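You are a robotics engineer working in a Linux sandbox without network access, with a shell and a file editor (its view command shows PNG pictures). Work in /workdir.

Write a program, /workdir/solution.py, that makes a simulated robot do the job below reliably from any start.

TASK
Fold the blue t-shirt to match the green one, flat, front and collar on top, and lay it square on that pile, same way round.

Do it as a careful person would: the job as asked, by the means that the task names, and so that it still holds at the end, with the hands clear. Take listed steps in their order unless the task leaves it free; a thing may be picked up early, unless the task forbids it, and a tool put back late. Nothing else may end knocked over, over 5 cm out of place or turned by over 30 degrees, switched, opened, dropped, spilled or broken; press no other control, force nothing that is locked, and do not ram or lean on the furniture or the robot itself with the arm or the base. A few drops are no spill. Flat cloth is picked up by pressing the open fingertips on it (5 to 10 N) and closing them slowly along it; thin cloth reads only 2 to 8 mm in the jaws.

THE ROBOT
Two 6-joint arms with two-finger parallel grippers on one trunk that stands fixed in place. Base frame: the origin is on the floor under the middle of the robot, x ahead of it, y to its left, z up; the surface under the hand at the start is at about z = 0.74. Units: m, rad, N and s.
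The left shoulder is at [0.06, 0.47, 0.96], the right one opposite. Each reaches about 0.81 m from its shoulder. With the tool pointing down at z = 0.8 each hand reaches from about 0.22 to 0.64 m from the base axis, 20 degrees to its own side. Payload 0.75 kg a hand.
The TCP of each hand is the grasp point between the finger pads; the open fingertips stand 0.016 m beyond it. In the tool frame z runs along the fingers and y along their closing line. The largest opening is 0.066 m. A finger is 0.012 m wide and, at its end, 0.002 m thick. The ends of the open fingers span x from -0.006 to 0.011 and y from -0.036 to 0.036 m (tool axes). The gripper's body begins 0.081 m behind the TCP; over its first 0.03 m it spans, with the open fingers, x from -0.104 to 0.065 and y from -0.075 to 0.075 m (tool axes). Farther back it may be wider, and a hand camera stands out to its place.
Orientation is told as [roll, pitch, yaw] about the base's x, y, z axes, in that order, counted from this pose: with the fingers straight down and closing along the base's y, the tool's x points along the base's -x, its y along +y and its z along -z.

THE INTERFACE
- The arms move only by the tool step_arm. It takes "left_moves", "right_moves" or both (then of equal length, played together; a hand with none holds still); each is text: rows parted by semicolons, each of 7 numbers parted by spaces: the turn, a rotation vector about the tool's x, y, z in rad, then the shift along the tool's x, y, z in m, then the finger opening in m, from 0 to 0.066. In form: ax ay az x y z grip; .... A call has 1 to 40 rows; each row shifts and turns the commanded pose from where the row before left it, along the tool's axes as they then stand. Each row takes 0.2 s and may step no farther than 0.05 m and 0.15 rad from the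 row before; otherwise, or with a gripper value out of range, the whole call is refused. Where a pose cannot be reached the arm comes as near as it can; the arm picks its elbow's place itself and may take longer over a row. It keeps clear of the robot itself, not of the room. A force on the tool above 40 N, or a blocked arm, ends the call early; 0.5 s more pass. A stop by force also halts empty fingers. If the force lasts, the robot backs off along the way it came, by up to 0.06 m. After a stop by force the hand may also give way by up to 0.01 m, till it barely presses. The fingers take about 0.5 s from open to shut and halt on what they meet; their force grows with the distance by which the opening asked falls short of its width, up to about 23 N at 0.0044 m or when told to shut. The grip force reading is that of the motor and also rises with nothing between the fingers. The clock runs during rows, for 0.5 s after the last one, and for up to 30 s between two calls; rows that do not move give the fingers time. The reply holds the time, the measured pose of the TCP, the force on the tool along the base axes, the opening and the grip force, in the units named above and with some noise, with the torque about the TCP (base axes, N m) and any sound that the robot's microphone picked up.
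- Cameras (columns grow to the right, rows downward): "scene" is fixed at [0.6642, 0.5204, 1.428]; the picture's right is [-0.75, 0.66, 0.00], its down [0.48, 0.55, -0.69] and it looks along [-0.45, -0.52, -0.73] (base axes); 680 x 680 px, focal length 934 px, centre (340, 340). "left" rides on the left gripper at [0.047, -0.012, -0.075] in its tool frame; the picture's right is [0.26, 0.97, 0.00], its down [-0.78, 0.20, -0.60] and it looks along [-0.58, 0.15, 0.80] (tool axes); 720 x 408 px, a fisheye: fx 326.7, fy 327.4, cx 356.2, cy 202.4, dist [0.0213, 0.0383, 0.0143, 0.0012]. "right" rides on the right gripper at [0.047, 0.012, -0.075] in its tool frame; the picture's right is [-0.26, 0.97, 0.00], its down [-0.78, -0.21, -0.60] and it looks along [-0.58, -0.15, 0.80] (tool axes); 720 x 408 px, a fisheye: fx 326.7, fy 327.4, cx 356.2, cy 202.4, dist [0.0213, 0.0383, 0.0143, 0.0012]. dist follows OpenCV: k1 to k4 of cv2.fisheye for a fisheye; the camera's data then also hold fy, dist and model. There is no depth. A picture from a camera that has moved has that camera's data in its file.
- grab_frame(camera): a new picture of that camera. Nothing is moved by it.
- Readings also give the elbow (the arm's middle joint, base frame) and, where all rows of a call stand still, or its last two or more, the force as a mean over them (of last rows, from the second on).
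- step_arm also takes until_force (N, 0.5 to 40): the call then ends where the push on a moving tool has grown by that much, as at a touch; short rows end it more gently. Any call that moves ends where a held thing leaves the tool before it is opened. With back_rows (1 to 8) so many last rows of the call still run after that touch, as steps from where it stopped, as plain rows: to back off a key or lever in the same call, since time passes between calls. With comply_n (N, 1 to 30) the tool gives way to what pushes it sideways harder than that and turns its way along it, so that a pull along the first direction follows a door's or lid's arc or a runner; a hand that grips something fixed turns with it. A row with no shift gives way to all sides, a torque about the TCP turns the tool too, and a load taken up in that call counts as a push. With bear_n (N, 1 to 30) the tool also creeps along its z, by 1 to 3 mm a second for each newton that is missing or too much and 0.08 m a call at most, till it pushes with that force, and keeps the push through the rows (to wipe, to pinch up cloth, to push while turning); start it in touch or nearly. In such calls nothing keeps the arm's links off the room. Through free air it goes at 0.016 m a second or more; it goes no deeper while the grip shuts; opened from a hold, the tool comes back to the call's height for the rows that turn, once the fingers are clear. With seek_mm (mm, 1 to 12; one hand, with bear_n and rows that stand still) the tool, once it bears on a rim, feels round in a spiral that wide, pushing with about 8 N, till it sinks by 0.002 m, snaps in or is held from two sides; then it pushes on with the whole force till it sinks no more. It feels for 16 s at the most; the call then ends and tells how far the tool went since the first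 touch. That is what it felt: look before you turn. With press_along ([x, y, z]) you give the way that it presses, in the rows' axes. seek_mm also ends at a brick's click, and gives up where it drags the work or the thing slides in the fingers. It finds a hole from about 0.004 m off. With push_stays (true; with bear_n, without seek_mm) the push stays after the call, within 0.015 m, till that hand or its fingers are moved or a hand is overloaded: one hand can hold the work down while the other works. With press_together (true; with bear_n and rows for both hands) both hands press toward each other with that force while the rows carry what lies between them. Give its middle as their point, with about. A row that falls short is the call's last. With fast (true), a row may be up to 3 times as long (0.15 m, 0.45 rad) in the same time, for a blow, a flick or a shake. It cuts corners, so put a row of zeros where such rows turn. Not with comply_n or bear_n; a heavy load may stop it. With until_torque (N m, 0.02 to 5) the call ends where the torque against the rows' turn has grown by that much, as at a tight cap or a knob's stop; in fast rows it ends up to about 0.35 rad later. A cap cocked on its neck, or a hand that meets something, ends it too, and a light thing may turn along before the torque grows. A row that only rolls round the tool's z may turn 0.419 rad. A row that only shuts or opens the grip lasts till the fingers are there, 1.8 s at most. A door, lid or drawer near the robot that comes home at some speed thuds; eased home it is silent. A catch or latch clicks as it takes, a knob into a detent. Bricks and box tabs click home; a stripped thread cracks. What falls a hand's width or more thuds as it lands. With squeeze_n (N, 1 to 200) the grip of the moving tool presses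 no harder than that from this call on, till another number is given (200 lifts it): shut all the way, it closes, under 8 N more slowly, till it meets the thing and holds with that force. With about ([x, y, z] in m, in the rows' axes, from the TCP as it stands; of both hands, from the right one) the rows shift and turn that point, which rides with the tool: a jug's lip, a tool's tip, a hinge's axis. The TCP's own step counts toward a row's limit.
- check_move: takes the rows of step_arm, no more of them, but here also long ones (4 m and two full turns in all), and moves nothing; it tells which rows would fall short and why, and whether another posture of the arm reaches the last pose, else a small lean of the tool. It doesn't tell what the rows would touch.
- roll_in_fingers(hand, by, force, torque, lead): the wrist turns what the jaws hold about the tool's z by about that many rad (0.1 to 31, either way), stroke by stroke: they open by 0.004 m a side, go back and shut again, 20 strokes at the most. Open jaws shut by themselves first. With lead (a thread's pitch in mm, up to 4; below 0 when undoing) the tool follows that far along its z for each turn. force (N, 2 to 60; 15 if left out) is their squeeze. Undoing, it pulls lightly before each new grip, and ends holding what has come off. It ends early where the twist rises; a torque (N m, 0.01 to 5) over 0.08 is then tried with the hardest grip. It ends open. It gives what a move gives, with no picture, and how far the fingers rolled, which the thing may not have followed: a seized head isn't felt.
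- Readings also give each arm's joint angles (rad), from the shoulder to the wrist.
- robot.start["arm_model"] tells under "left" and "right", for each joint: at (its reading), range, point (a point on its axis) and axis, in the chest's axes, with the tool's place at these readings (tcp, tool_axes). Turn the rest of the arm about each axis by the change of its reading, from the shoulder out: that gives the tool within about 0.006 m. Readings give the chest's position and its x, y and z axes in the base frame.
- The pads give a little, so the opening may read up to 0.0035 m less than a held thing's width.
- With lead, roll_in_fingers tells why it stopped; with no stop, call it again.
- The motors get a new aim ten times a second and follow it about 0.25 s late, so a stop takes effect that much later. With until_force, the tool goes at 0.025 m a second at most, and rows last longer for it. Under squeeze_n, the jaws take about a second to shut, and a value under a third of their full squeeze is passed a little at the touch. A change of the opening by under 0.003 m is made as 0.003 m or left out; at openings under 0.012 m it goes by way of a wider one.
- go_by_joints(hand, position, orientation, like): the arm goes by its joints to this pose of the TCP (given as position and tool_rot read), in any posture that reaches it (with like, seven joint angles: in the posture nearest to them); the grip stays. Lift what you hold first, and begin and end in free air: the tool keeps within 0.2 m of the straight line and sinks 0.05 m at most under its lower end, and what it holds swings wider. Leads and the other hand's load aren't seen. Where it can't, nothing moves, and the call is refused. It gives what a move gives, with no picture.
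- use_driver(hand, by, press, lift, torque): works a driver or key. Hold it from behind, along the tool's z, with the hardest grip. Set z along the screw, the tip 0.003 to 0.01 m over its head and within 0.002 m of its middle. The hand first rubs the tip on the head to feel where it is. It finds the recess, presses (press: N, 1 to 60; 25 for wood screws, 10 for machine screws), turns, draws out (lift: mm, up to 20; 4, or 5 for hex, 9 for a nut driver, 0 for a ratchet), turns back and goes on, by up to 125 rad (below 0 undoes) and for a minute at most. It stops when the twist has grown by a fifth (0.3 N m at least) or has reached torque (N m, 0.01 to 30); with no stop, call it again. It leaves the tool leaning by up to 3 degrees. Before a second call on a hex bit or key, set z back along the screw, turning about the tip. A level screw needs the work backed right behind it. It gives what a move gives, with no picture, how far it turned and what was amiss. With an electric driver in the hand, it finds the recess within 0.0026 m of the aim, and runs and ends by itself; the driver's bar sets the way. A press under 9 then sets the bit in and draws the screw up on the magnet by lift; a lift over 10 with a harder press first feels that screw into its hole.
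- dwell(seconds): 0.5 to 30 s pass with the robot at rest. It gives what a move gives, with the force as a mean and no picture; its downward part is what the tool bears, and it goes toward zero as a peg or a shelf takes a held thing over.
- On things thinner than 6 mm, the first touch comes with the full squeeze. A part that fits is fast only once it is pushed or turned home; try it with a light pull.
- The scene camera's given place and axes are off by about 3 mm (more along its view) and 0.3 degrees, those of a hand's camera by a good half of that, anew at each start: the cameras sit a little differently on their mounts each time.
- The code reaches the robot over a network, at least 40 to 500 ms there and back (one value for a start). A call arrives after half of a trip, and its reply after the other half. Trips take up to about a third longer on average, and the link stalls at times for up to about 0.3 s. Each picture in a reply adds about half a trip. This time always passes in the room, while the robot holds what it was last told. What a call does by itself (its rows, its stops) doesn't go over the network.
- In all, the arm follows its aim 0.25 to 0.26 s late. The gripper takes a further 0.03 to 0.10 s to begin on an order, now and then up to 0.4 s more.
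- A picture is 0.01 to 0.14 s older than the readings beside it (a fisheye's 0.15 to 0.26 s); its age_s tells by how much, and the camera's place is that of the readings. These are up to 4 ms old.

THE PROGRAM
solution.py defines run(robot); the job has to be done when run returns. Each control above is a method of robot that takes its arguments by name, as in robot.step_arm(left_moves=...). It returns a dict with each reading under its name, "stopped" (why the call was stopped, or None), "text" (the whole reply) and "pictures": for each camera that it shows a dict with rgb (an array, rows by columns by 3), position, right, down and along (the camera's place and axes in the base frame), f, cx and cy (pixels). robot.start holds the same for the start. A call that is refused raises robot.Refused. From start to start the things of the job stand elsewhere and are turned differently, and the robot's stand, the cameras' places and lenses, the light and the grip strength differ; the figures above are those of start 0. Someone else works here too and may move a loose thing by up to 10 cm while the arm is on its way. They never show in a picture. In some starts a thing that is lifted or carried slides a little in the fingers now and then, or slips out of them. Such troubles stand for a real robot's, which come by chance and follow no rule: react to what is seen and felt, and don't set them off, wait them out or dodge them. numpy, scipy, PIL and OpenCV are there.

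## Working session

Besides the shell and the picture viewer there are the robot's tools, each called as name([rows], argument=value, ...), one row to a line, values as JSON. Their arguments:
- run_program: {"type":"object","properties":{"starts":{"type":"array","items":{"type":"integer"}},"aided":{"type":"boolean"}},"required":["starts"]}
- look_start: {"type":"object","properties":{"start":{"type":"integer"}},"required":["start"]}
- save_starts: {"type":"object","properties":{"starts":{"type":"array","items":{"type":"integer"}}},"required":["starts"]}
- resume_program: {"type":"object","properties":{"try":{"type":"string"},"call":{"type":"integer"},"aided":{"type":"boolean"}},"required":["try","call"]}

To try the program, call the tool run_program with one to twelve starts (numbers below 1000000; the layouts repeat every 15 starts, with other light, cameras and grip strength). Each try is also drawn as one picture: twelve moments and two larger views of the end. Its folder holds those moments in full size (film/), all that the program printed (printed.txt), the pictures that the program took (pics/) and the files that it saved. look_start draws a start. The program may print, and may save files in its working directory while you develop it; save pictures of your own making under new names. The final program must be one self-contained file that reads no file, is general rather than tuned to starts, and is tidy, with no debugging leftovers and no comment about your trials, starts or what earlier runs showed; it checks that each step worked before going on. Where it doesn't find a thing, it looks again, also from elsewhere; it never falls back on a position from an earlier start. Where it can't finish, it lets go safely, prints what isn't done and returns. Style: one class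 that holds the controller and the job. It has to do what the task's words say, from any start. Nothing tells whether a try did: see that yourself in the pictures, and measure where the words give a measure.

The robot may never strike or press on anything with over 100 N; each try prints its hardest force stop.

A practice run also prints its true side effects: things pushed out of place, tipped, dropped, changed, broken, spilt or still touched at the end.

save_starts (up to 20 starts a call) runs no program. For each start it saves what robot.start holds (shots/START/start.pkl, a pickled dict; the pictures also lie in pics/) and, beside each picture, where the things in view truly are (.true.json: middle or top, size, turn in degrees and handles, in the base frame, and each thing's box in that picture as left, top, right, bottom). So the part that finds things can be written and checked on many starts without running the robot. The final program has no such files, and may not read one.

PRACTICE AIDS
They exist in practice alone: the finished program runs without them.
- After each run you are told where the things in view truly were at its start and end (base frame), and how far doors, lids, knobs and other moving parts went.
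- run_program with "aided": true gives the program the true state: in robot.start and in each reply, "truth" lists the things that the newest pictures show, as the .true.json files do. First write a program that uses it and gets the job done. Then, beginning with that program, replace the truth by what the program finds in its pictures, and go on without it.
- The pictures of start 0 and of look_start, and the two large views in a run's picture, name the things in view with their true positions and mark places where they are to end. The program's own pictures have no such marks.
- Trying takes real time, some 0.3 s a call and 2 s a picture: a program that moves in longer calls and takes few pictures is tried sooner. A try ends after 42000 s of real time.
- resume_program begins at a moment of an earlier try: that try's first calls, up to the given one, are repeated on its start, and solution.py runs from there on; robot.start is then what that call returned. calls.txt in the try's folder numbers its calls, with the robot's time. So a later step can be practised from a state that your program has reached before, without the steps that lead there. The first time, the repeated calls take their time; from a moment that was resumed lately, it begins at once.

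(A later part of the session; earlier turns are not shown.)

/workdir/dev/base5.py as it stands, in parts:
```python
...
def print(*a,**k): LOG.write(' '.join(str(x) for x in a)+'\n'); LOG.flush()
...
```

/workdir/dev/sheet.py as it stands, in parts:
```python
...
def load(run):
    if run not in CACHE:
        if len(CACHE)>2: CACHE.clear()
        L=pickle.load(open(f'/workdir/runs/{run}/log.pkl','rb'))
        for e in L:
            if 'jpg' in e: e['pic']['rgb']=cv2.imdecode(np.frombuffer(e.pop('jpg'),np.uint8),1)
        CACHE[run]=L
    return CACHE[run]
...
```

```bash
cd /workdir; cat dev/e7.py; cat dev/cal.py; cat dev/p2.py
```

```text
def aim(xy,z,yaw,t=0,grip=NAN): return P(xy,z,yaw,tilt(t,yaw),grip)
REST={'left':aim((0.36,0.33),1.0,rad(-40),10,0.066),'right':aim((0.36,-0.25),1.0,rad(40),10,0.066)}
def shirt_pose(b,use='both'):
    if b.fake and hasattr(b,'guess'): return b.guess
    c=np.array(b.T['blue']['own_corners'])[:,:2]; n=np.array(b.T['blue']['neck'])[:2]
    a=head(n-(c[0]+c[1])/2) if use=='both' else head(n-c[1])+np.arctan2(0.1665,0.435)
    return n-0.439*dirs(a)[0],a
def ends(b):
    c=np.array(b.T['blue']['corners'])[:,:2]; n=np.array(b.T['blue']['neck'])[:2]
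    o=np.argsort(-np.linalg.norm(c-n,axis=1)); m=c[o[:2]].mean(0); a=head(n-m)
    print('  ends',m,round(np.degrees(a),1),'W',np.linalg.norm(c[o[0]]-c[o[1]]).round(3),np.linalg.norm(c[o[2]]-c[o[3]]).round(3),'L',np.linalg.norm(n-m).round(3))
    return m,a,n,c
def strip_pose(b):
    if b.fake: return b.guess
    m,a,n,c=ends(b); return n-0.439*dirs(a)[0],a
def packet_pose(b):
    if b.fake: return b.guess
    m,a,n,c=ends(b); return m+0.112*dirs(a)[0],a
def pile_pose(b):
    if b.fake and hasattr(b,'pile'): return b.pile
    g=b.T['green']; return np.array(g['centre'][:2]),rad(g['yaw']+90)
def true_corner(b,c):
    cs=np.array(b.T['blue']['corners'])[:,:2]; q=cs[np.argmin(np.linalg.norm(cs-c,axis=1))]
    return q if np.linalg.norm(q-c)<0.03 and not b.fake else c
def reachR(h,xy,z,yaw0,slack=0.0,wy=1.0,dmax=40):
    C=sorted(((wy*dy*dy+t*t,yaw0+rad(dy),t) for dy in range(-dmax,dmax+1,5) for t in range(-32,45,2)))
    Q=np.array([aim(xy,z,y,t) for _,y,t in C])
    for i in np.flatnonzero(strain(h,Q,slack)<=0):
        if clear(Q[i]): return C[i][1:]
def rise(b,z=0.88): return ({h:P(z=max(b.cmd[h][2],z)) for h in HANDS},0.04)
def look(b,y,tag,x=0.44):
    b.go(rise(b),({'left':aim((x,y+0.21),1.09,rad(-90),15,0.066),'right':REST['right']},0.047)); b.show(tag); b.snap('scene left right',tag); b.save()
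def slide(b,pose,goal,M,tag,z=-0.010,Rf=None,n=1,spread=0.0):
    mid=np.mean([M[h] for h in M],0)
    def k(ps,z,f=0):
        return {h:P(at(ps,*(np.array(M[h])+f*spread*unit(np.array(M[h])-mid))),ZT+z,*(Rf(h,ps) if Rf else (rad(-50 if h=='left' else 55),(0,0))),0.0) for h in M}
    b.go((k(pose,0.09),0.047),(k(pose,0.025),0.035),(k(pose,z),0.015)); b.show(tag+'0',M); b.snap('scene',tag+'0')
    b.go(*[(k((pose[0]+(goal[0]-pose[0])*f,pose[1]+(goal[1]-pose[1])*f),z+0.004,f),0.022) for f in np.arange(1,n+1)/n]); b.show(tag+'1',M)
    b.go((k(goal,0.09,1),0.04)); b.guess=goal; b.snap('scene '+' '.join(M),tag+'2')
def sleeve_grasp(h,side,pose,w,slack=0.0):
    c=at(pose,0.340,side*0.259); out=unit(rel(pose,0.27,side*0.96))
    g=reachR(h,c-0.015*out,ZT,pose[1]-side*rad(15),slack,wy=0.4)
    if not g: return None
    yaw,t=g; inner=c-0.032*out; xy=inner+side*dirs(yaw)[1]*(w/2+0.001)
    return aim(xy,ZT,yaw,t,w),(c,out),(0.340-0.27*0.032,0.259-0.96*0.032)
def hem_grasp(h,side,pose,D,slack=0.0):
    w=D+0.007; c=at(pose,0,side*0.1665); out=unit(rel(pose,-1,side))
    g=reachR(h,c-0.016*out,ZT-0.011,pose[1]+rad(45*side),slack,wy=2,dmax=35)
    if not g: return None
    yaw,t=g; f,l=dirs(yaw); inner=c-D*unit(out+side*l)+0.003*f
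    xy=inner+side*l*(w/2+0.001)+f*np.interp(t,[-15,0,15],[-0.005,0.003,0.010]); U,V=dirs(pose[1])
    return aim(xy,ZT,yaw,t,w),(c,out),((inner-pose[0])@U,side*(inner-pose[0])@V)
def bring_shirt(b,pose):
    def ok(p,m): return all(sleeve_grasp('right',-1,(p+d,pose[1]),0.04,-0.003) and hem_grasp('left',-1,(p+d,pose[1]),0.042,-0.003) for d in ([-m,0],[m,0]))
    if ok(pose[0],0.004): return pose
    for d in sorted((np.array([x,y]) for x in np.arange(-0.12,0.121,0.02) for y in np.arange(-0.12,0.121,0.04)),key=lambda d:np.hypot(d[0],1.5*d[1])):
        if ok(pose[0]+d,0.018): break
    print('bring',d); u=0.34 if d[0]>0.005 else 0.06
    slide(b,pose,(pose[0]+d,pose[1]),{'left':(u,0.125),'right':(u,-0.13)},'pre',spread=0.005)
    look(b,pose[0][1]+d[1]+0.1,'prelook'); return shirt_pose(b)
def pinch(b,G,C,tag,depth=0.011,z=0.744,pics=False,over=0.11):
    """G: hand->pose; C: hand->(expected corner, outward direction)"""
    b.go(({h:P(g,ZT+over,g[3],g[4:6],0.066) for h,g in G.items()},0.047)); off={h:np.zeros(2) for h in G}; first={}; todo=list(G)
    for k in range(3):
        t=tag+'x'*k
        b.go(({h:P(G[h][:2]+off[h],ZT+0.045,G[h][3],G[h][4:6],0.066) for h in todo},0.03)); b.snap(' '.join(todo),t+'hover'); Q={}
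        for i,h in enumerate(todo):
            if h in C and not b.fake: off[h]=extreme(b.log[i-len(todo)]['pic'],C[h][0]+off[h],C[h][1],z)-C[h][0]
            print(t,'offset',h,np.round(off[h]*1000)); first.setdefault(h,off[h])
            Q[h]=q=G[h]+P(off[h]-0.004*unit(G[h][:2]-SH[h][:2])-(0.005*k*C[h][1] if h in C else 0),-depth-0.003*k,0,(0,0),0)
            for _ in range(20):
                if not clear(q): q[4]-=rad(1)
        b.go(({h:P(q,ZT+0.035,q[3],q[4:6],q[6]) for h,q in Q.items()},2),({h:P(z=ZT+0.01) for h in Q},0.015),(Q,0.012)); b.show(t+'press',todo)
        if pics: b.snap(' '.join(todo),t+'press')
        for _ in range(2):
            if not b.go(({h:P(grip=0.0) for h in todo},1))['stopped']: break
        b.show(t+'shut',todo)
        if pics: b.snap(' '.join(todo),t+'shut')
        todo=[h for h in todo if b.last[h+'_opening']<0.0006]
        if not todo: break
        b.go(({h:P(z=ZT+0.05) for h in todo},0.03))
    return first
def two_hand_fold(b,side,pose,goal,tag,V):
    A=V['A']; own,other=('left','right') if side>0 else ('right','left')
    G={}; C={}; I={}
    G[own],C[own],I[own]=sleeve_grasp(own,side,pose,0.04) or sleeve_grasp(own,side,pose,0.04,0.04)
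    G[other],C[other],I[other]=hem_grasp(other,side,pose,V['hD']) or hem_grasp(other,side,pose,V['hD'],0.06)
    print(tag,'grasps',{h:(np.round(G[h][:2],3).tolist(),np.round(np.degrees(G[h][3:6])).tolist()) for h in G})
    off=pinch(b,G,C,tag); yw={h:G[h][3]+goal[1]-pose[1] for h in HANDS}; ln={own:np.zeros(2),other:tilt(V['ln'],goal[1]+side*rad(90))}
    def key(f,g):
        k={}
        for h in HANDS:
            u,v,z=f(h); k[h]=settle(h,P(at(goal,u,v)+0.7*off[h],ZT+z,yw[h]+(goal[1]-yw[h])*g,ln[h]*g,0.0))
        return k
    d={h:I[h][1]-A for h in HANDS}
    hz={own:0.07 if side<0 else 0.035,other:0.022}; sh={own:0.02 if side<0 else 0.007,other:0.006}; sg={own:0.017,other:0.017 if side<0 else 0.006}
    end=key(lambda h:(I[h][0],side*(A+d[h]-sh[h]),hz[h]+sg[h]),0); c=dict(b.cmd)
    def mix(h,f):
        p=c[h]+(end[h]-c[h])*np.array([f,f,0,f*f,f*f,f*f,1]); p[2]=ZT+hz[h]*min(1,0.5+f)+sg[h]; return p
    b.go(*[({h:mix(h,f) for h in HANDS},0.025) for f in (0.12,0.3,0.5,0.75,1)])
    b.show(tag+'drag'); b.snap('scene left right',tag+'drag'); ks=[]; b.guess=goal
    for f,z,sag in ((0.45,0.68,0.02),(0,0.82,0.02),(-0.45,0.70,0.01),(-0.8,0.42,0),(-0.97,0.2,0)):
        ks.append((key(lambda h:(I[h][0]+V['du']*(h==own)*(1-f)/2,side*(A+d[h]*f),max(hz[h]*(f>0),d[h]*z,0.028)+sag),(1-f)/2),0.03))
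    b.go(*ks); b.show(tag+'down'); b.snap('scene left right',tag+'down'); inw=-side*dirs(goal[1])[1]
    b.go(({h:P(grip=0.03) for h in HANDS},1),({h:P(b.cmd[h][:2]+inw*(0.035 if h==other else V['cb']),b.cmd[h][2]+0.025) for h in HANDS},0.02))
    look(b,0.0,tag+'look')
def facing(S,a,pitch=0,t=33):
    y=a-S*rad(90); return y,tilt(t,y)+tilt(pitch,a)
def collar_fold(b,pose,V):
    w=0.044; G={}; C={}
    for h,S in SG.items():
        c=at(pose,0.427,S*0.088); out=unit(rel(pose,0.45,S*0.89)); xy=c+rel(pose,V['cu'],-S*0.014)
        yaw,t=reachR(h,xy,ZT,pose[1]-S*rad(35),0.002,wy=2) or reachR(h,xy,ZT,pose[1]-S*rad(35),0.012,wy=2) or reachR(h,xy,ZT,pose[1]-S*rad(35),0.05,wy=2); G[h]=aim(xy,ZT,yaw,t,w); C[h]=(c,out); print('collar',h,xy,np.degrees(yaw-pose[1]),t)
    off=pinch(b,G,C,'C',depth=0.007,z=0.747,pics=True)
    pose=strip_pose(b); a=pose[1]; u0=0.405; u1=V['u1']; H=V['h']; c=dict(b.cmd); ks=[]
    for f,z,sag in ((0.04,0.35*H,0.02),(0.12,0.7*H,0.02),(0.28,H,0.02),(0.5,H,0.017),(0.72,H,0.017),(0.88,0.5*(H+0.035),0.005),(1,0.038,0)):
        k={}; g=min(1,f*1.6)
        for h,S in SG.items():
            y,l=facing(S,a,-8,23); k[h]=P(c[h][:2]+rel(pose,(u1-u0)*f-0.004,-S*0.004*(1-f)),ZT+z+sag,c[h][3]+(y-c[h][3])*g,c[h][4:6]+(l-c[h][4:6])*g)
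        ks.append((k,0.03))
    b.go(*ks); b.show('Cdown'); b.snap('scene left right','Cdown')
    b.go(({h:P(grip=0.03) for h in HANDS},1),({h:P(b.cmd[h][:2]+rel(pose,-0.004,S*0.03),b.cmd[h][2]+0.05) for h,S in SG.items()},0.02))
    b.guess=(at(pose,0.11,0),a+np.pi); look(b,0.0,'Clook')
def hem_fold(b,pose,V):
    w=0.046; G={}; C={}; a=pose[1]
    for h,S in SG.items():
        c=true_corner(b,at(pose,0,S*0.090)); G[h]=P(c+rel(pose,0.012,-S*0.022),ZT,*facing(S,a),w); C[h]=(c,unit(rel(pose,-1,S)))
    off=pinch(b,G,C,'H',depth=0.003,z=0.748,pics=True); p0={h:b.cmd[h][:2] for h in HANDS}
    def K(du,z,pitch=0): return {h:P(p0[h]+rel(pose,du,S*0.003),ZT+z,*facing(S,a,pitch)) for h,S in SG.items()}
    b.go((K(0,0.04),0.025),(K(-0.015,0.10),0.025),(K(-0.045,0.175),0.025)); b.show('Hpull'); b.snap('scene left right','Hpull')
    n=np.array(b.T['blue']['neck'][:2]) if not b.fake else at(pose,0.32,0)
    e=(n-(p0['left']+p0['right'])/2)@dirs(a)[0]-V['he']; d=0.18; print('hem end',e)
    b.go(*[(K(e-d*(1+f),d*z+sag,V['hp']*(1-f)/2),0.035) for f,z,sag in ((0.4,0.82,0.02),(0,0.82,0.02),(-0.45,0.66,0.01),(-0.8,0.42,0),(-1,0.22,0))]); b.show('Hdown'); b.snap('scene left right','Hdown')
    b.go(({h:P(grip=0.03) for h in HANDS},1),({h:P(b.cmd[h][:2]+rel(pose,0.02,S*0.02),b.cmd[h][2]+0.04) for h,S in SG.items()},0.02))
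    b.guess=(n-rel(pose,0.105,0),a); look(b,0.0,'Hlook')
def turn(b,goal,V):
    pose=packet_pose(b); pose=(pose[0],goal[1]+(pose[1]-goal[1])%(2*np.pi))
    mid=(np.array([0.41,0.4*goal[0][1]+0.6*pose[0][1]]),(pose[1]+goal[1])/2)
    for i,(p,q) in enumerate(((pose,mid),(mid,goal))):
        if i: p=packet_pose(b); p=(p[0],mid[1]+wrap(p[1]-mid[1]))
        ph=rad(85)-(p[1]+q[1])/2; M={'left':0.064*dirs(ph)[0],'right':-0.064*dirs(ph)[0]}
        def Rf(h,ps):
            y=ps[1]+ph; return y-rad(90),tilt(21,y+(-np.pi if h=='left' else 0))
        slide(b,p,q,M,'W%d'%i,z=V['pz'],Rf=Rf,n=4)
PU,PV=0.1145,0.0945
def work_spot(pile):
    best=None
    for yaw in np.clip(rad(np.arange(-10,16,2.5)),pile[1]-rad(27),pile[1]+rad(27)):
        for psi in range(-30,31,3):
            for s in np.arange(0.02,0.45,0.005):
                w=(pile[0]+s*dirs((pile[1]+yaw)/2+rad(90+psi))[0],yaw)
                if np.linalg.norm(at(w,0.125,0.07)-SH['left'][:2])<0.745 and np.linalg.norm(at(w,-0.08,0.07)-SH['left'][:2])<0.685 and w[0][0]>0.395:
                    e=abs(0.0064*(yaw-pile[1])/s+PV*np.sin(rad(psi)))/np.cos(rad(psi))
                    c=max(at(w,u,PV)[1] for u in(-PU,PU))+0.0003*abs(psi)+0.1*s+0.03*abs(yaw-pile[1])+2*max(0,e-0.07)
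                    if best is None or c<best[0]: best=(c,w)
                    break
    return best[1]
def push(b,pile,to,tag,t=20):
    h='right'; m=to[0]-pile[0]; s=np.linalg.norm(m); da=to[1]-pile[1]; psi=wrap(head(m)-pile[1]-da/2); k=1 if psi>0 else -1; psi=psi-k*np.pi/2
    e=np.clip(-(0.0064*da/s+PV*np.sin(psi))/np.cos(psi),-PU+0.047,PU-0.047)
    def K(f,gap,z):
        a=pile[1]+k*np.pi/2+da*f; c=pile[0]+s*f*np.sinc(f*da/2/np.pi)/np.sinc(da/2/np.pi)*dirs(head(m)-da*(1-f)/2)[0]
        return {h:P(at((c,a),-PV-0.008-gap,e),ZT+z,a,tilt(t,a),0.066)}
    print(tag,'side',k,'psi',np.degrees([psi,da]).round(),'move',m.round(3),'e',e)
    b.go((K(0,0.035,0.14),0.047),(K(0,0.035,0.06),0.04)); b.snap('right',tag+'h'); b.go((K(0,0.035,0.004),0.02),(K(0,0,0.008),0.012)); b.show(tag+'0',[h]); b.snap('scene right',tag+'0')
    b.go(*[(K(f,0,0.008),0.02) for f in np.linspace(0,1,int(s/0.019)+2)[1:]]); b.show(tag+'1',[h]); b.snap('scene right',tag+'1')
    b.go((K(1,0.025,0.012),0.02),(K(1,0.04,0.14),0.04)); b.pile=to
def pile_look(b,c,tag):
    b.go(({'right':aim(c+np.array([-0.10,-0.02]),1.06,0,-12,0.066)},0.047)); b.snap('scene right',tag); b.save()
    print(tag,{k:(b.T[k]['centre'],b.T[k]['yaw']+90) for k in ('green','red') if k in b.T})
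def transfer(b,V):
    pose=packet_pose(b); pile=pile_pose(b); flip=V['T']=='F'; D=V['D']; w=D+0.016; G={}; C={}; s=-1 if flip else 1; a=wrap(pose[1]+flip*np.pi); top=0.782
    def K(ps,u,z,pitch=0,v=0.066,g=NAN,t=33):
        return {h:P(at(ps,u,S*v),z,*facing(S,ps[1],pitch,33 if S>0 else t),g) for h,S in SG.items()}
    b.go((K(pile,-PU+D,0.93,v=0.075,g=0.066,t=20),0.047),(K(pile,-PU+D,top+0.045,V['pe'],v=0.075,t=20),0.035)); b.show('Tcal'); b.snap('scene left right','Tcal'); b.go((K(pile,-PU+D,0.90,v=0.075,t=20),0.04))
    for h,S in SG.items():
        c=true_corner(b,at(pose,-0.112,s*S*0.090)); G[h]=P(c+rel(pose,D-w/2,-s*S*V['vi']),ZT,*facing(S,a),w); C[h]=(c,unit(rel(pose,-1,s*S)))
    off=pinch(b,G,C,'T',depth=V['Tz'],z=0.752,pics=True,over=0.14); p0={h:b.cmd[h][:2] for h in HANDS}; m=(p0['left']+p0['right'])/2; v=np.linalg.norm(p0['left']-p0['right'])/2+0.003
    l=0.229-D+0.01; zh=top+l+0.035; ps=(m,head(p0['left']-p0['right'])-np.pi/2)
    b.go(*[(K(ps,s*u*(0.3 if flip else 1),ZT+z,V['p0']*f,v),0.03) for u,z,f in ((0.005,0.05,0.2),(0.035,0.13,0.5),(0.09,0.20,0.8),(0.13,zh-ZT,1))]); b.show('Tup'); b.snap('scene left right','Tup')
    u0=V['u0']; u1=-PU+D-0.004
    b.go((K(pile,u0,zh,V['p0'],v,t=20),0.025)); b.show('Tover'); b.snap('scene left right','Tover'); ks=[]
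    for f in (0.04,0.2,0.4,0.6,0.78,0.92,1):
        z=l*((1-f)*(1-V['taut'])+V['taut']*np.sqrt(1-f*f)*(1-0.3*f*f))
        ks.append((K(pile,u0+(u1-u0)*f,top+0.022+z-0.035*(1-f),V['p0']+(V['pe']-V['p0'])*f,v,t=20),0.022))
    b.go(*ks[:3]); b.snap('scene left right','Tmid'); b.go(*ks[3:]); b.show('Tdown'); b.snap('scene left right','Tdown')
    b.go(({h:P(grip=V['op']) for h in HANDS},1),(K(pile,u1-V['cm'],top+0.05,V['pe'],v+0.015,t=20),0.015),(K(pile,u1-V['cm'],0.92,0,v+0.04,t=20),0.04)); b.snap('scene left right','Topen')
    b.go(({'left':aim((pile[0][0],pile[0][1]+0.24),1.05,rad(-90),15,0.066),'right':P((0.3,pile[0][1]-0.16),1.0,rad(40),(0,0))},0.047)); b.snap('scene left','Tlook')
    b.go(({'left':P(b.cmd['left'][:2]+[0,0.15],1.05)},0.047))
BASE=dict(A=0.099,du=0.004,ln=35,hD=0.042,cb=0.005,h=0.08,u1=0.018,cu=-0.008,he=0.055,hp=0,pz=-0.002,T='F',D=0.035,vi=0.028,Tz=0.002,p0=30,pe=10,u0=0.125,taut=0.6,op=0.035,cm=0.03)
N=dict(T='N',p0=15,pe=5,op=0.05,cm=0.005)
VARS={0.2262:dict(), 0.3554:dict(D=0.027,cb=0.025), 0.1375:dict(p0=0,pe=0,hp=-20), 0.1555:dict(D=0.045,p0=40,pe=20,cb=0.025), 0.2256:dict(D=0.03,p0=40,pe=20,taut=0.3,hp=-20), 0.3841:dict(p0=20,pe=0,taut=0.9,cb=0.025),
      0.3821:dict(N), 0.1806:dict(N,D=0.027,cb=0.025), 0.245:dict(N,D=0.045), 0.2651:dict(N,p0=25,pe=10,taut=0.3,cb=0.025), 0.2509:dict(N,taut=0.9,u0=0.11), 0.4006:dict(N,p0=0,pe=0,vi=0.036,cb=0.025)}
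def job(b,V):
    b.go(({'left':aim((0.44,0.42),1.10,rad(-90),12,0.066),'right':aim((0.34,-0.36),1.08,0,-12,0.066)},0.047)); b.snap('scene left right','first')
    look(b,0.0,'second')
    pose=bring_shirt(b,shirt_pose(b))
    two_hand_fold(b,-1,pose,(np.array([0.272,min(-0.005,pose[0][1]-0.02)]),rad(-6)),'R',V)
    pose=shirt_pose(b,'left'); two_hand_fold(b,1,pose,(np.array([0.272,max(0.025,pose[0][1]+0.025)]),rad(0)),'L',V)
    if V['T']=='F': hem_fold(b,strip_pose(b),V)
    else:
        slide(b,strip_pose(b),(np.array([0.222,0.0]),0.0),{'left':(0.245,0),'right':(0.06,0)},'mv',z=-0.006,Rf=lambda h,ps:(rad(-20),tilt(30,rad(-95))) if h=='left' else (rad(90),tilt(25,rad(90))))
        b.go(({'left':P((0.52,0.13),0.86),'right':P((0.36,-0.13),0.86)},0.047))
        collar_fold(b,strip_pose(b),V)
    home=pile_pose(b); W=work_spot(home); flip=V['T']=='F'; x=0.37 if flip else 0.44; xp=x+(0.10 if flip else -0.10)
    e0,e1=at(W,-PU,PV),at(W,PU,PV); edge=np.interp(xp,[e0[0],e1[0]],[e0[1],e1[1]])
    y=max(0.08,edge+0.125+0.066,max(e0[1],e1[1])+0.125); print('work',W,'packet',x,y)
    turn(b,(np.array([x,y]),-np.pi if flip else 0.0),V)
    b.go(({'left':aim((0.42,y+0.21),1.09,rad(-90),15,0.066),'right':P(b.cmd['right'][:2]+[0,-0.15],0.98)},0.047))
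    pile_look(b,home[0],'P0'); b.snap('left','Wlook')
    push(b,pile_pose(b),W,'in'); pile_look(b,W[0],'P1')
    transfer(b,V); pile_look(b,W[0],'P2')
    push(b,pile_pose(b),home,'out'); pile_look(b,home[0],'P3'); print('home',home,b.T)
def run(robot):
    b=Base(robot); b.fake=type(robot).__name__=='Fake'; b.show('start'); V={**BASE,**VARS.get(robot.start['left_position'][1],{})}; print(V,b.fake)
    b.log+=[dict(tag='start',cam=c,pic=p,read={'truth':robot.start['truth']},last={}) for c,p in robot.start['pictures'].items()]
    try: job(b,V)
    finally: b.save()
from sheet import *
from scipy.optimize import least_squares
from scipy.ndimage import map_coordinates, distance_transform_edt
np.set_printoptions(suppress=True,precision=2,linewidth=200)
HALF=np.array([(0,0.1665),(0.262,0.1665),(0.247,0.207),(0.340,0.259),(0.402,0.15),(0.437,0.068),(0.450,0.054),(0.439,0.028),(0.436,0)])
def field(HALF):
    poly=np.vstack([HALF,HALF[-2::-1]*[1,-1]]); m=np.zeros((1700,1800),np.uint8)
    cv2.fillPoly(m,[np.round((poly[:,::-1]+[0.45,0.2])*2000*16).astype(np.int32)],1,shift=4)
    return (distance_transform_edt(m==0)-distance_transform_edt(m>0)+np.where(m>0,1.0,0))/2000
SD=field(HALF)
def sd(q): return map_coordinates(SD,[(q[:,0]+0.2)*2000,(q[:,1]+0.45)*2000],order=1,mode='nearest')
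def dirs(a): return np.array([np.cos(a),np.sin(a)]),np.array([-np.sin(a),np.cos(a)])
def uv(fr,p): U,V=dirs(fr[1]); d=np.asarray(p)[...,:2]-fr[0]; return np.stack([d@U,d@V],-1)
def classes(rgb):
    im=cv2.GaussianBlur(rgb,(0,0),0.8).astype(np.float32); lum=im.sum(-1); w=np.median(im[lum>=np.percentile(lum,80)],0); n=im/w
    blue=((n[...,2]-n[...,0])>0.2*(n[...,2]+n[...,0]))&(n[...,2]>0.25)&(n[...,2]>n[...,1])
    table=(n.min(-1)>0.45)&(n.max(-1)<1.25*n.min(-1))
    return cv2.morphologyEx(blue.astype(np.uint8),cv2.MORPH_OPEN,np.ones((3,3),np.uint8))>0,table
def edges(p,n=400):
    blue,table=classes(p['rgb']); k=np.ones((3,3),np.uint8); b=blue.astype(np.uint8)
    e=(cv2.morphologyEx(b,cv2.MORPH_GRADIENT,cv2.getStructuringElement(cv2.MORPH_CROSS,(3,3)))>0)&(cv2.dilate(table.astype(np.uint8),np.ones((7,7),np.uint8))>0)
    e&=~(cv2.dilate((p['rgb'].max(-1)<0.22*np.percentile(p['rgb'],95)).astype(np.uint8),np.ones((7,7),np.uint8))>0)
    q=np.argwhere(e)[:,::-1].astype(float); q=q[np.random.default_rng(0).permutation(len(q))[:n]]
    return rays(p,q)
def true_frame(T):
    c=np.array(T['blue']['own_corners'])[:,:2]; n=np.array(T['blue']['neck'])[:2]; d=(c[2]+c[1]-c[3]-c[0]); a=np.arctan2(d[1],d[0])-np.pi/2
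    return (c[0]+c[1])/2,a
def hit(C,R,r,z=0.7425):
    d=r@R.T; k=(z-C[2])/np.minimum(d[:,2],-0.05); return C+d*k[:,None],k,-d[:,2]
def resid(C,R,r,fr):
    X,k,s=hit(C,R,r); return sd(uv(fr,X))/k*np.sqrt(np.clip(s,0.05,1))*327
def fit_one(p,r,fr):
    C0=np.array(p['position']); R0=camR(p); x=np.zeros(6)
    f=lambda x:np.r_[resid(C0+x[3:]*0.01,Rot.from_rotvec(np.radians(x[:3])).as_matrix()@R0,r,fr)*0.3,x[:3]/5,x[3:]/1.5]
    for sc in (5,1,0.4): s=least_squares(f,x,loss='soft_l1' if sc>2 else 'cauchy',f_scale=sc); x=s.x
    return x,np.median(np.abs(s.fun[:-6]))/0.3,np.sqrt(np.diag(np.linalg.inv(s.jac.T@s.jac)))
if __name__=='__main__':
  for run in sys.argv[1:]:
    L=load(run); fr=true_frame(things(L[0]) if 'blue' in things(L[0]) else things(L[3]))
    for e in L:
        r=edges(e['pic']); X,k,s=hit(np.array(e['pic']['position']),camR(e['pic']),r); r=r[(np.abs(sd(uv(fr,X)))<0.1)&(s>0.3)]
        if len(r)<100: continue
        x,m,sg=fit_one(e['pic'],r,fr); R=camR(e['pic'])
        print(run[9:],e['tag'],e['cam'][0],len(r),'res %.2f'%m,'rot',x[:3],'cam',R.T@x[:3],'pos',(x[3:]*10).round(),'sd',sg[:3].max().round(2), 'q',np.degrees(e['read'].get(e['cam']+'_joint angles',[0])).round())
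def aim(xy,z,yaw,t=0,grip=0.066): return P(xy,z,yaw,tilt(t,yaw),grip)
def view(c,z,yaw,t,h):
    """pose whose camera looks a little past c"""
    p=aim((0,0),z,rad(yaw),t); R=axes(p); cam=p[:3]+R@[0.047,0,-0.091]; d=R@np.array([-0.40,0,0.92]); hit=cam+d*(0.742-cam[2])/d[2]
    p[:2]=np.array(c)-hit[:2]; p[0]=max(p[0],0.28 if z<0.9 else 0.22); return settle(h,p)
def run(robot):
    b=Base(robot); b.fake=type(robot).__name__=='Fake'
    b.log+=[dict(tag='start',cam=c,pic=p,read={k:v for k,v in robot.start.items() if k!='pictures'},last={}) for c,p in robot.start['pictures'].items()]
    c=np.array(b.T['blue']['own_corners'])[:,:2]; n=np.array(b.T['blue']['neck'])[:2]; a=head(n-(c[0]+c[1])/2); F=(n-0.436*dirs(a)[0],a)
    REST={'left':aim((0.30,0.50),1.05,0),'right':aim((0.30,-0.42),1.05,0)}
    for h,S in SG.items():
        o='right' if h=='left' else 'left'
        V=[((0.25,0.0),1.15,-90*S,0),((0.25,0.0),1.15,-45*S,0),((0.25,0.05*S),1.12,0,-10),((0.25,0.1*S),1.1,45*S,-15),((0.25,0.15*S),1.05,90*S,-15),
           ((0.31,0.2*S),0.95,0,0),((0.31,0.2*S),0.86,-15*S,0),((0.40,0.08*S),0.88,-35*S,30),((0.40,0.08*S),0.92,-90*S,33),((0.06,0.14*S),0.92,-90*S,30),((0.06,0.14*S),0.95,-135*S,10),
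           ((0.06,-0.14*S),0.92,-50*S,25),((0.25,-0.12*S),1.0,-90*S,33),((0.25,0.0),1.15,-90*S,0)]
        b.go(({o:REST[o],h:P(z=1.1)},0.047))
        for i,(q,z,y,t) in enumerate(V):
            p=view(at(F,*q),z,y,t,h)
            while strain(h,p)>0: p[:2]-=0.01*unit(p[:2]-SH[h][:2])
            b.go(({h:p},0.047)); b.snap(h,'%s%d'%(h[0],i))
        b.go(({h:REST[h]},0.047))
    b.snap('scene','end'); b.save()
```

```bash
cd /workdir/dev; cat fake.py geo.py sheet.py lg.py; python3 - <<'E'
import pickle
s=pickle.load(open('../shots/0/start.pkl','rb'))
print(s.keys()); 
import json
print(s['arm_model'])
print({k:v for k,v in s['pictures']['left'].items() if k!='rgb'})
print({k:v for k,v in s['pictures']['scene'].items() if k!='rgb'})
E
```

```text
# kinematic stand-in for the robot: checks row limits, joint ranges, hand clearance and counts time
import numpy as np, pickle, json, sys, os
from scipy.spatial.transform import Rotation as Rot
from geo import load_start
R0=np.diag([-1.,1.,-1.]); J=[0,1,3,4,5,6]
class Arm:
    def __init__(s,m):
        s.at=np.array(m['at'])[J]; s.rng=np.array(m['range'])[J]; s.pt=np.array(m['point'])[J]+[0,0,0.96]; s.ax=np.array(m['axis'])[J]
        s.tcp=np.array(m['tcp'])+[0,0,0.96]; s.R=np.array(m['tool_axes']).T; s.q=s.at.copy()
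    def fk(s,q):
        R=np.eye(3); t=np.zeros(3); A=[]; P=[]
        for i in range(6):
            A.append(R@s.ax[i]); P.append(R@s.pt[i]+t)
            Q=Rot.from_rotvec(s.ax[i]*(q[i]-s.at[i])).as_matrix(); t=t+R@(s.pt[i]-Q@s.pt[i]); R=R@Q
        return R@s.tcp+t,R@s.R,np.array(A),np.array(P)
    def ik(s,p,R):
        q=s.q.copy()
        for _ in range(25):
            x,Q,A,P=s.fk(q); e=np.r_[p-x,0.2*Rot.from_matrix(R@Q.T).as_rotvec()]
            if np.linalg.norm(e)<3e-4: break
            Jm=np.vstack([np.cross(A,x-P).T,0.2*A.T]); q=np.clip(q+np.clip(Jm.T@np.linalg.solve(Jm@Jm.T+1e-5*np.eye(6),e),-.3,.3),*s.rng.T)
        dq=np.abs(q-s.q).max(); s.q=q; s.P=P; return np.linalg.norm(e),dq
def hull(p,R):
    pts=[(x,y,z) for x in(-0.012,0.012) for y in np.linspace(-0.075,0.075,5) for z in(-0.081,-0.11)]+[(x,y,z) for x in(-0.104,-0.07,0.065) for y in(-0.012,0.012) for z in(-0.081,-0.11,-0.13)]+[(x,y,z) for x in(-0.03,0.03) for y in(-0.03,0.03) for z in(-0.15,-0.19,-0.22)]
    return p+np.array(pts)@R.T
class Fake:
    class Refused(Exception): pass
    def __init__(s,i):
        s.i=i; s.start,T=load_start(i); T={**load_start((i+15)%30)[1],**T}; s.start['truth']=list(T.values()); s.t=0; s.said={}
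        s.p={h:np.array(s.start[h+'_position']) for h in('left','right')}; s.R={h:Rot.from_euler('xyz',s.start[h+'_tool_rot']).as_matrix()@R0 for h in s.p}; s.g={h:.066 for h in s.p}
        s.arm={h:Arm(s.start['arm_model'][h]) for h in s.p}; s.fake=True
    def rep(s):
        r=dict(s.start); r['time_s']=round(s.t,1); r.pop('truth')
        for h in s.p: r[h+'_position']=s.p[h].tolist(); r[h+'_tool_rot']=Rot.from_matrix(s.R[h]@R0).as_euler('xyz').tolist(); r[h+'_opening']=max(s.g[h],0.004)
        return r
    def warn(s,k,*a):
        if s.t-s.said.get(k,-9)>1.0: print('!!',s.i,f't={s.t:.1f}',k,*a)
        s.said[k]=s.t
    def step_arm(s,left_moves=None,right_moves=None,fast=False,**kw):
        k=3 if fast else 1
        M={h:[np.array(r.split(),float) for r in m.split(';')] for h,m in(('left',left_moves),('right',right_moves)) if m}
        n=len(next(iter(M.values()))); assert n<=40 and all(len(m)==n for m in M.values())
        for i in range(n):
            s.t+=0.2
            for h,m in M.items():
                r=m[i]; assert np.linalg.norm(r[:3])<=0.15*k and np.linalg.norm(r[3:6])<=0.05*k and 0<=r[6]<=0.066,r
                if np.abs(r[:6]).max()<1e-6 and abs(r[6]-s.g[h])>0.002 and h==list(M)[0]: s.t+=1.0
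                s.p[h]=s.p[h]+s.R[h]@r[3:6]; s.R[h]=s.R[h]@Rot.from_rotvec(r[:3]).as_matrix(); s.g[h]=r[6]
                e,dq=s.arm[h].ik(s.p[h],s.R[h]); q=s.arm[h].q; H=hull(s.p[h],s.R[h])
                if e>0.003: s.warn('reach '+h,s.p[h].round(3),round(e,3),np.degrees(q).round())
                elif dq>0.45: s.warn('jump '+h,s.p[h].round(3),np.degrees(q).round())
                if ((H[:,0]<0.178)&(H[:,2]<0.845)).any(): s.warn('platform '+h,s.p[h].round(3))
                if H[:,2].min()<0.755: s.warn('low '+h,s.p[h].round(3),H[:,2].min().round(3))
            d=np.linalg.norm(hull(s.p['left'],s.R['left'])[:,None]-hull(s.p['right'],s.R['right'])[None],axis=-1).min()
            if d<0.04: s.warn('hands',round(d,3),s.p['left'].round(3),s.p['right'].round(3))
        s.t+=0.7; return s.rep()
    def grab_frame(s,camera): s.t+=0.25; return s.rep()
    def check_move(s,**k): return {}
if __name__=='__main__':
    sys.path.insert(0,'/workdir'); import solution
    for i in sys.argv[1:]: f=Fake(int(i)); solution.run(f); print(i,'time',round(f.t))
import numpy as np, cv2, pickle, json
from scipy.spatial.transform import Rotation as Rot
def camR(p): return np.array([p['right'],p['down'],p['along']],float).T
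def project(p,P,R=None,C=None):
    R=camR(p) if R is None else R
    C=np.array(p['position']) if C is None else C
    q=(np.asarray(P,float)-C)@R
    if p.get('model')=='fisheye':
        r=np.hypot(q[...,0],q[...,1])+1e-12; th=np.arctan2(r,q[...,2]); k=p['dist']; t2=th*th
        d=th*(1+t2*(k[0]+t2*(k[1]+t2*(k[2]+t2*k[3]))))
        return np.stack([p['cx']+p['f']*d*q[...,0]/r,p['cy']+p['fy']*d*q[...,1]/r],-1)
    z=np.where(q[...,2]>1e-3,q[...,2],1e-3)
    return np.stack([p['cx']+p['f']*q[...,0]/z,p['cy']+p['f']*q[...,1]/z],-1)
def rays(p,uv):
    uv=np.asarray(uv,float)
    x=(uv[...,0]-p['cx'])/p['f']; y=(uv[...,1]-p['cy'])/p.get('fy',p['f'])
    if p.get('model')=='fisheye':
        d=np.hypot(x,y)+1e-12; th=d.copy(); k=p['dist']
        for _ in range(8):
            t2=th*th
            th=th-(th*(1+t2*(k[0]+t2*(k[1]+t2*(k[2]+t2*k[3]))))-d)/(1+t2*(3*k[0]+t2*(5*k[1]+t2*(7*k[2]+t2*9*k[3]))))
        return np.stack([np.sin(th)*x/d,np.sin(th)*y/d,np.cos(th)],-1)
    v=np.stack([x,y,np.ones_like(x)],-1); return v/np.linalg.norm(v,axis=-1,keepdims=True)
def onplane(p,uv,z,R=None,C=None):
    R=camR(p) if R is None else R
    C=np.array(p['position']) if C is None else C
    d=rays(p,uv)@R.T
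    return C+d*((z-C[2])/d[...,2])[...,None]
def ortho(p,z=0.742,x=(0.05,1.05),y=(-0.8,0.8),res=0.002,R=None,C=None):
    X,Y=np.meshgrid(np.arange(x[1],x[0],-res),np.arange(y[1],y[0],-res),indexing='ij')
    uv=project(p,np.stack([X,Y,np.full_like(X,z)],-1),R,C).astype(np.float32)
    return cv2.remap(p['rgb'],uv[...,0],uv[...,1],cv2.INTER_LINEAR)
def topx(P,x=(0.05,1.05),y=(-0.8,0.8),res=0.002):
    return (int(round((y[1]-P[1])/res)),int(round((x[1]-P[0])/res)))
def load_start(i):
    s=pickle.load(open(f'/workdir/shots/{i}/start.pkl','rb')); T={}
    for c in ['scene','left','right']:
        for o in json.load(open(f'/workdir/shots/{i}/pics/000_{c}.true.json'))['things']: T[o['name']]=o
    return s,T
import sys,pickle,numpy as np,cv2
from geo import *
CACHE={}
def load(run):
    if run not in CACHE:
        if len(CACHE)>2: CACHE.clear()
        L=pickle.load(open(f'/workdir/runs/{run}/log.pkl','rb'))
        for e in L:
            if 'jpg' in e: e['pic']['rgb']=cv2.imdecode(np.frombuffer(e.pop('jpg'),np.uint8),1)
        CACHE[run]=L
    return CACHE[run]
def things(e): return {o['name'].split()[-2]:o for o in e['read'].get('truth') or []}
def bright(im): return np.clip(im*(235/max(np.percentile(im,97),60)),0,255).astype(np.uint8)
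def sheet(run,cam,tags=None,scale=1.0):
    ims=[]
    for e in load(run):
        if e['cam'] in cam.split(',') and (not tags or e['tag'] in tags):
            im=cv2.resize(bright(e['pic']['rgb']),None,fx=scale,fy=scale,interpolation=cv2.INTER_AREA)
            cv2.putText(im,run.split('start')[1]+' '+e['tag']+' '+e['cam'][0],(5,15),0,0.5,(255,0,0),1); ims.append(im)
    return ims
def tile(ims,cols,out='/tmp/a.png'):
    H=max(i.shape[0] for i in ims); W=max(i.shape[1] for i in ims)
    ims=[cv2.copyMakeBorder(i,0,H-i.shape[0],0,W-i.shape[1],0) for i in ims]
    while len(ims)%cols: ims.append(np.zeros_like(ims[0]))
    cv2.imwrite(out,np.vstack([np.hstack(ims[i:i+cols]) for i in range(0,len(ims),cols)])[:,:,::-1])
import re,ast,numpy as np,glob
np.set_printoptions(suppress=True,precision=3,linewidth=200)
def truth(run):
    T={}
    for l in open(f'/workdir/runs/{run}/log.txt'):
        m=re.match(r'  truth (\S+) (\[\[.*?\]\]) neck (\[.*?\]) top (\S+) c (.*)',l)
        if m: T[m[1]]=dict(own=np.array(ast.literal_eval(m[2])),neck=np.array(ast.literal_eval(m[3])),top=float(m[4]),c=np.array(ast.literal_eval(m[5])))
    return T
def hands(run):
    H={}
    for l in open(f'/workdir/runs/{run}/log.txt'):
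        m=re.match(r'(\S+) +.*? ([lr]) tip=(\[.*?\]) .*err=(\[.*?\]) rerr.* o=(\S+)',l)
        if m: H[m[1],m[2]]=dict(tip=np.array(ast.literal_eval(m[3])),o=float(m[5]),line=l)
    return H
def dirs(a): return np.array([np.cos(a),np.sin(a)]),np.array([-np.sin(a),np.cos(a)])
def uv(fr,p): U,V=dirs(fr[1]); d=np.asarray(p)[...,:2]-fr[0]; return np.stack([d@U,d@V],-1)
def runs(n): return sorted([r.split('/')[-1] for r in glob.glob(f'/workdir/runs/{n}_*')],key=lambda r:int(r.split('start')[1]))
dict_keys(['stopped', 'text', 'time_s', 'left_position', 'left_tool_rot', 'left_ft_force', 'left_ft_torque', 'left_opening', 'left_grasp_force', 'left_joint angles', 'left_elbow', 'right_position', 'right_tool_rot', 'right_ft_force', 'right_ft_torque', 'right_opening', 'right_grasp_force', 'right_joint angles', 'right_elbow', 'chest position', 'chest axes', 'pictures', 'arm_model'])
{'left': {'at': [0.22637, 0.13561, 0.0, 1.63921, -0.00017, 1.37672, 0.22532], 'range': [[-3.05433, 3.05433], [-1.81514, 1.22173], [0.0, 0.0], [0.03491, 3.10669], [-3.05433, 3.05433], [-1.8326, 2.19911], [-3.05433, 3.05433]], 'point': [[0.06, 0.47, -0.0481], [0.06, 0.47, 0.0], [0.06, 0.47, 0.0], [0.157, 0.4477, 0.2892], [0.3479, 0.4037, 0.2487], [0.4433, 0.3817, 0.2284], [0.4423, 0.382, 0.1237]], 'axis': [[0.0, 0.0, -1.0], [0.2244, 0.9745, 0.0], [0.0, 0.0, 0.0], [0.2244, 0.9745, 0.0], [-0.9543, 0.2198, 0.2026], [0.2245, 0.9745, 0.0002], [0.0095, -0.0024, 1.0]], 'slides': [False, False, False, False, False, False, False], 'tcp': [0.4415, 0.3822, 0.0287], 'tool_axes': [[-1.0, 0.0002, 0.0087], [0.0002, 1.0, 0.0024], [-0.0087, 0.0024, -1.0]]}, 'right': {'at': [1.07826, 0.45361, 0.0, 1.31092, 0.00314, 1.39225, 1.07669], 'range': [[-3.05433, 3.05433], [-1.81514, 1.22173], [0.0, 0.0], [0.03491, 3.10669], [-3.05433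, 3.05433], [-1.8326, 2.19911], [-3.05433, 3.05433]], 'point': [[0.06, -0.47, -0.048], [0.06, -0.47, 0.0], [0.06, -0.47, 0.0], [0.1475, -0.307, 0.2436], [0.2403, -0.1341, 0.205], [0.2867, -0.0476, 0.1858], [0.2856, -0.0488, 0.0811]], 'axis': [[0.0, 0.0, 1.0], [-0.8811, 0.4728, 0.0], [0.0, 0.0, 0.0], [-0.8811, 0.4728, 0.0], [0.464, 0.8647, -0.1926], [-0.8809, 0.4734, 0.0031], [-0.01, -0.0119, -0.9999]], 'slides': [False, False, False, False, False, False, False], 'tcp': [0.2848, -0.05, -0.0139], 'tool_axes': [[-1.0, -0.0001, 0.0092], [-0.0002, 0.9999, -0.0119], [-0.0092, -0.0119, -0.9999]]}}
{'position': array([0.3955, 0.3696, 1.0649]), 'right': array([-0.2563,  0.9666,  0.0047]), 'down': array([0.7804, 0.2041, 0.591 ]), 'along': array([ 0.5702,  0.1551, -0.8067]), 'f': 326.7, 'cx': 356.2, 'cy': 202.4, 'fy': 327.4, 'dist': array([0.0213, 0.0383, 0.0143, 0.0012]), 'model': 'fisheye', 'age_s': 0.223}
{'position': array([0.6642, 0.5204, 1.428 ]), 'right': array([-0.7524,  0.6587,  0.    ]), 'down': array([ 0.4798,  0.548 , -0.6851]), 'along': array([-0.4513, -0.5155, -0.7284]), 'f': 934.1, 'cx': 340.0, 'cy': 340.0, 'age_s': 0.121}
```

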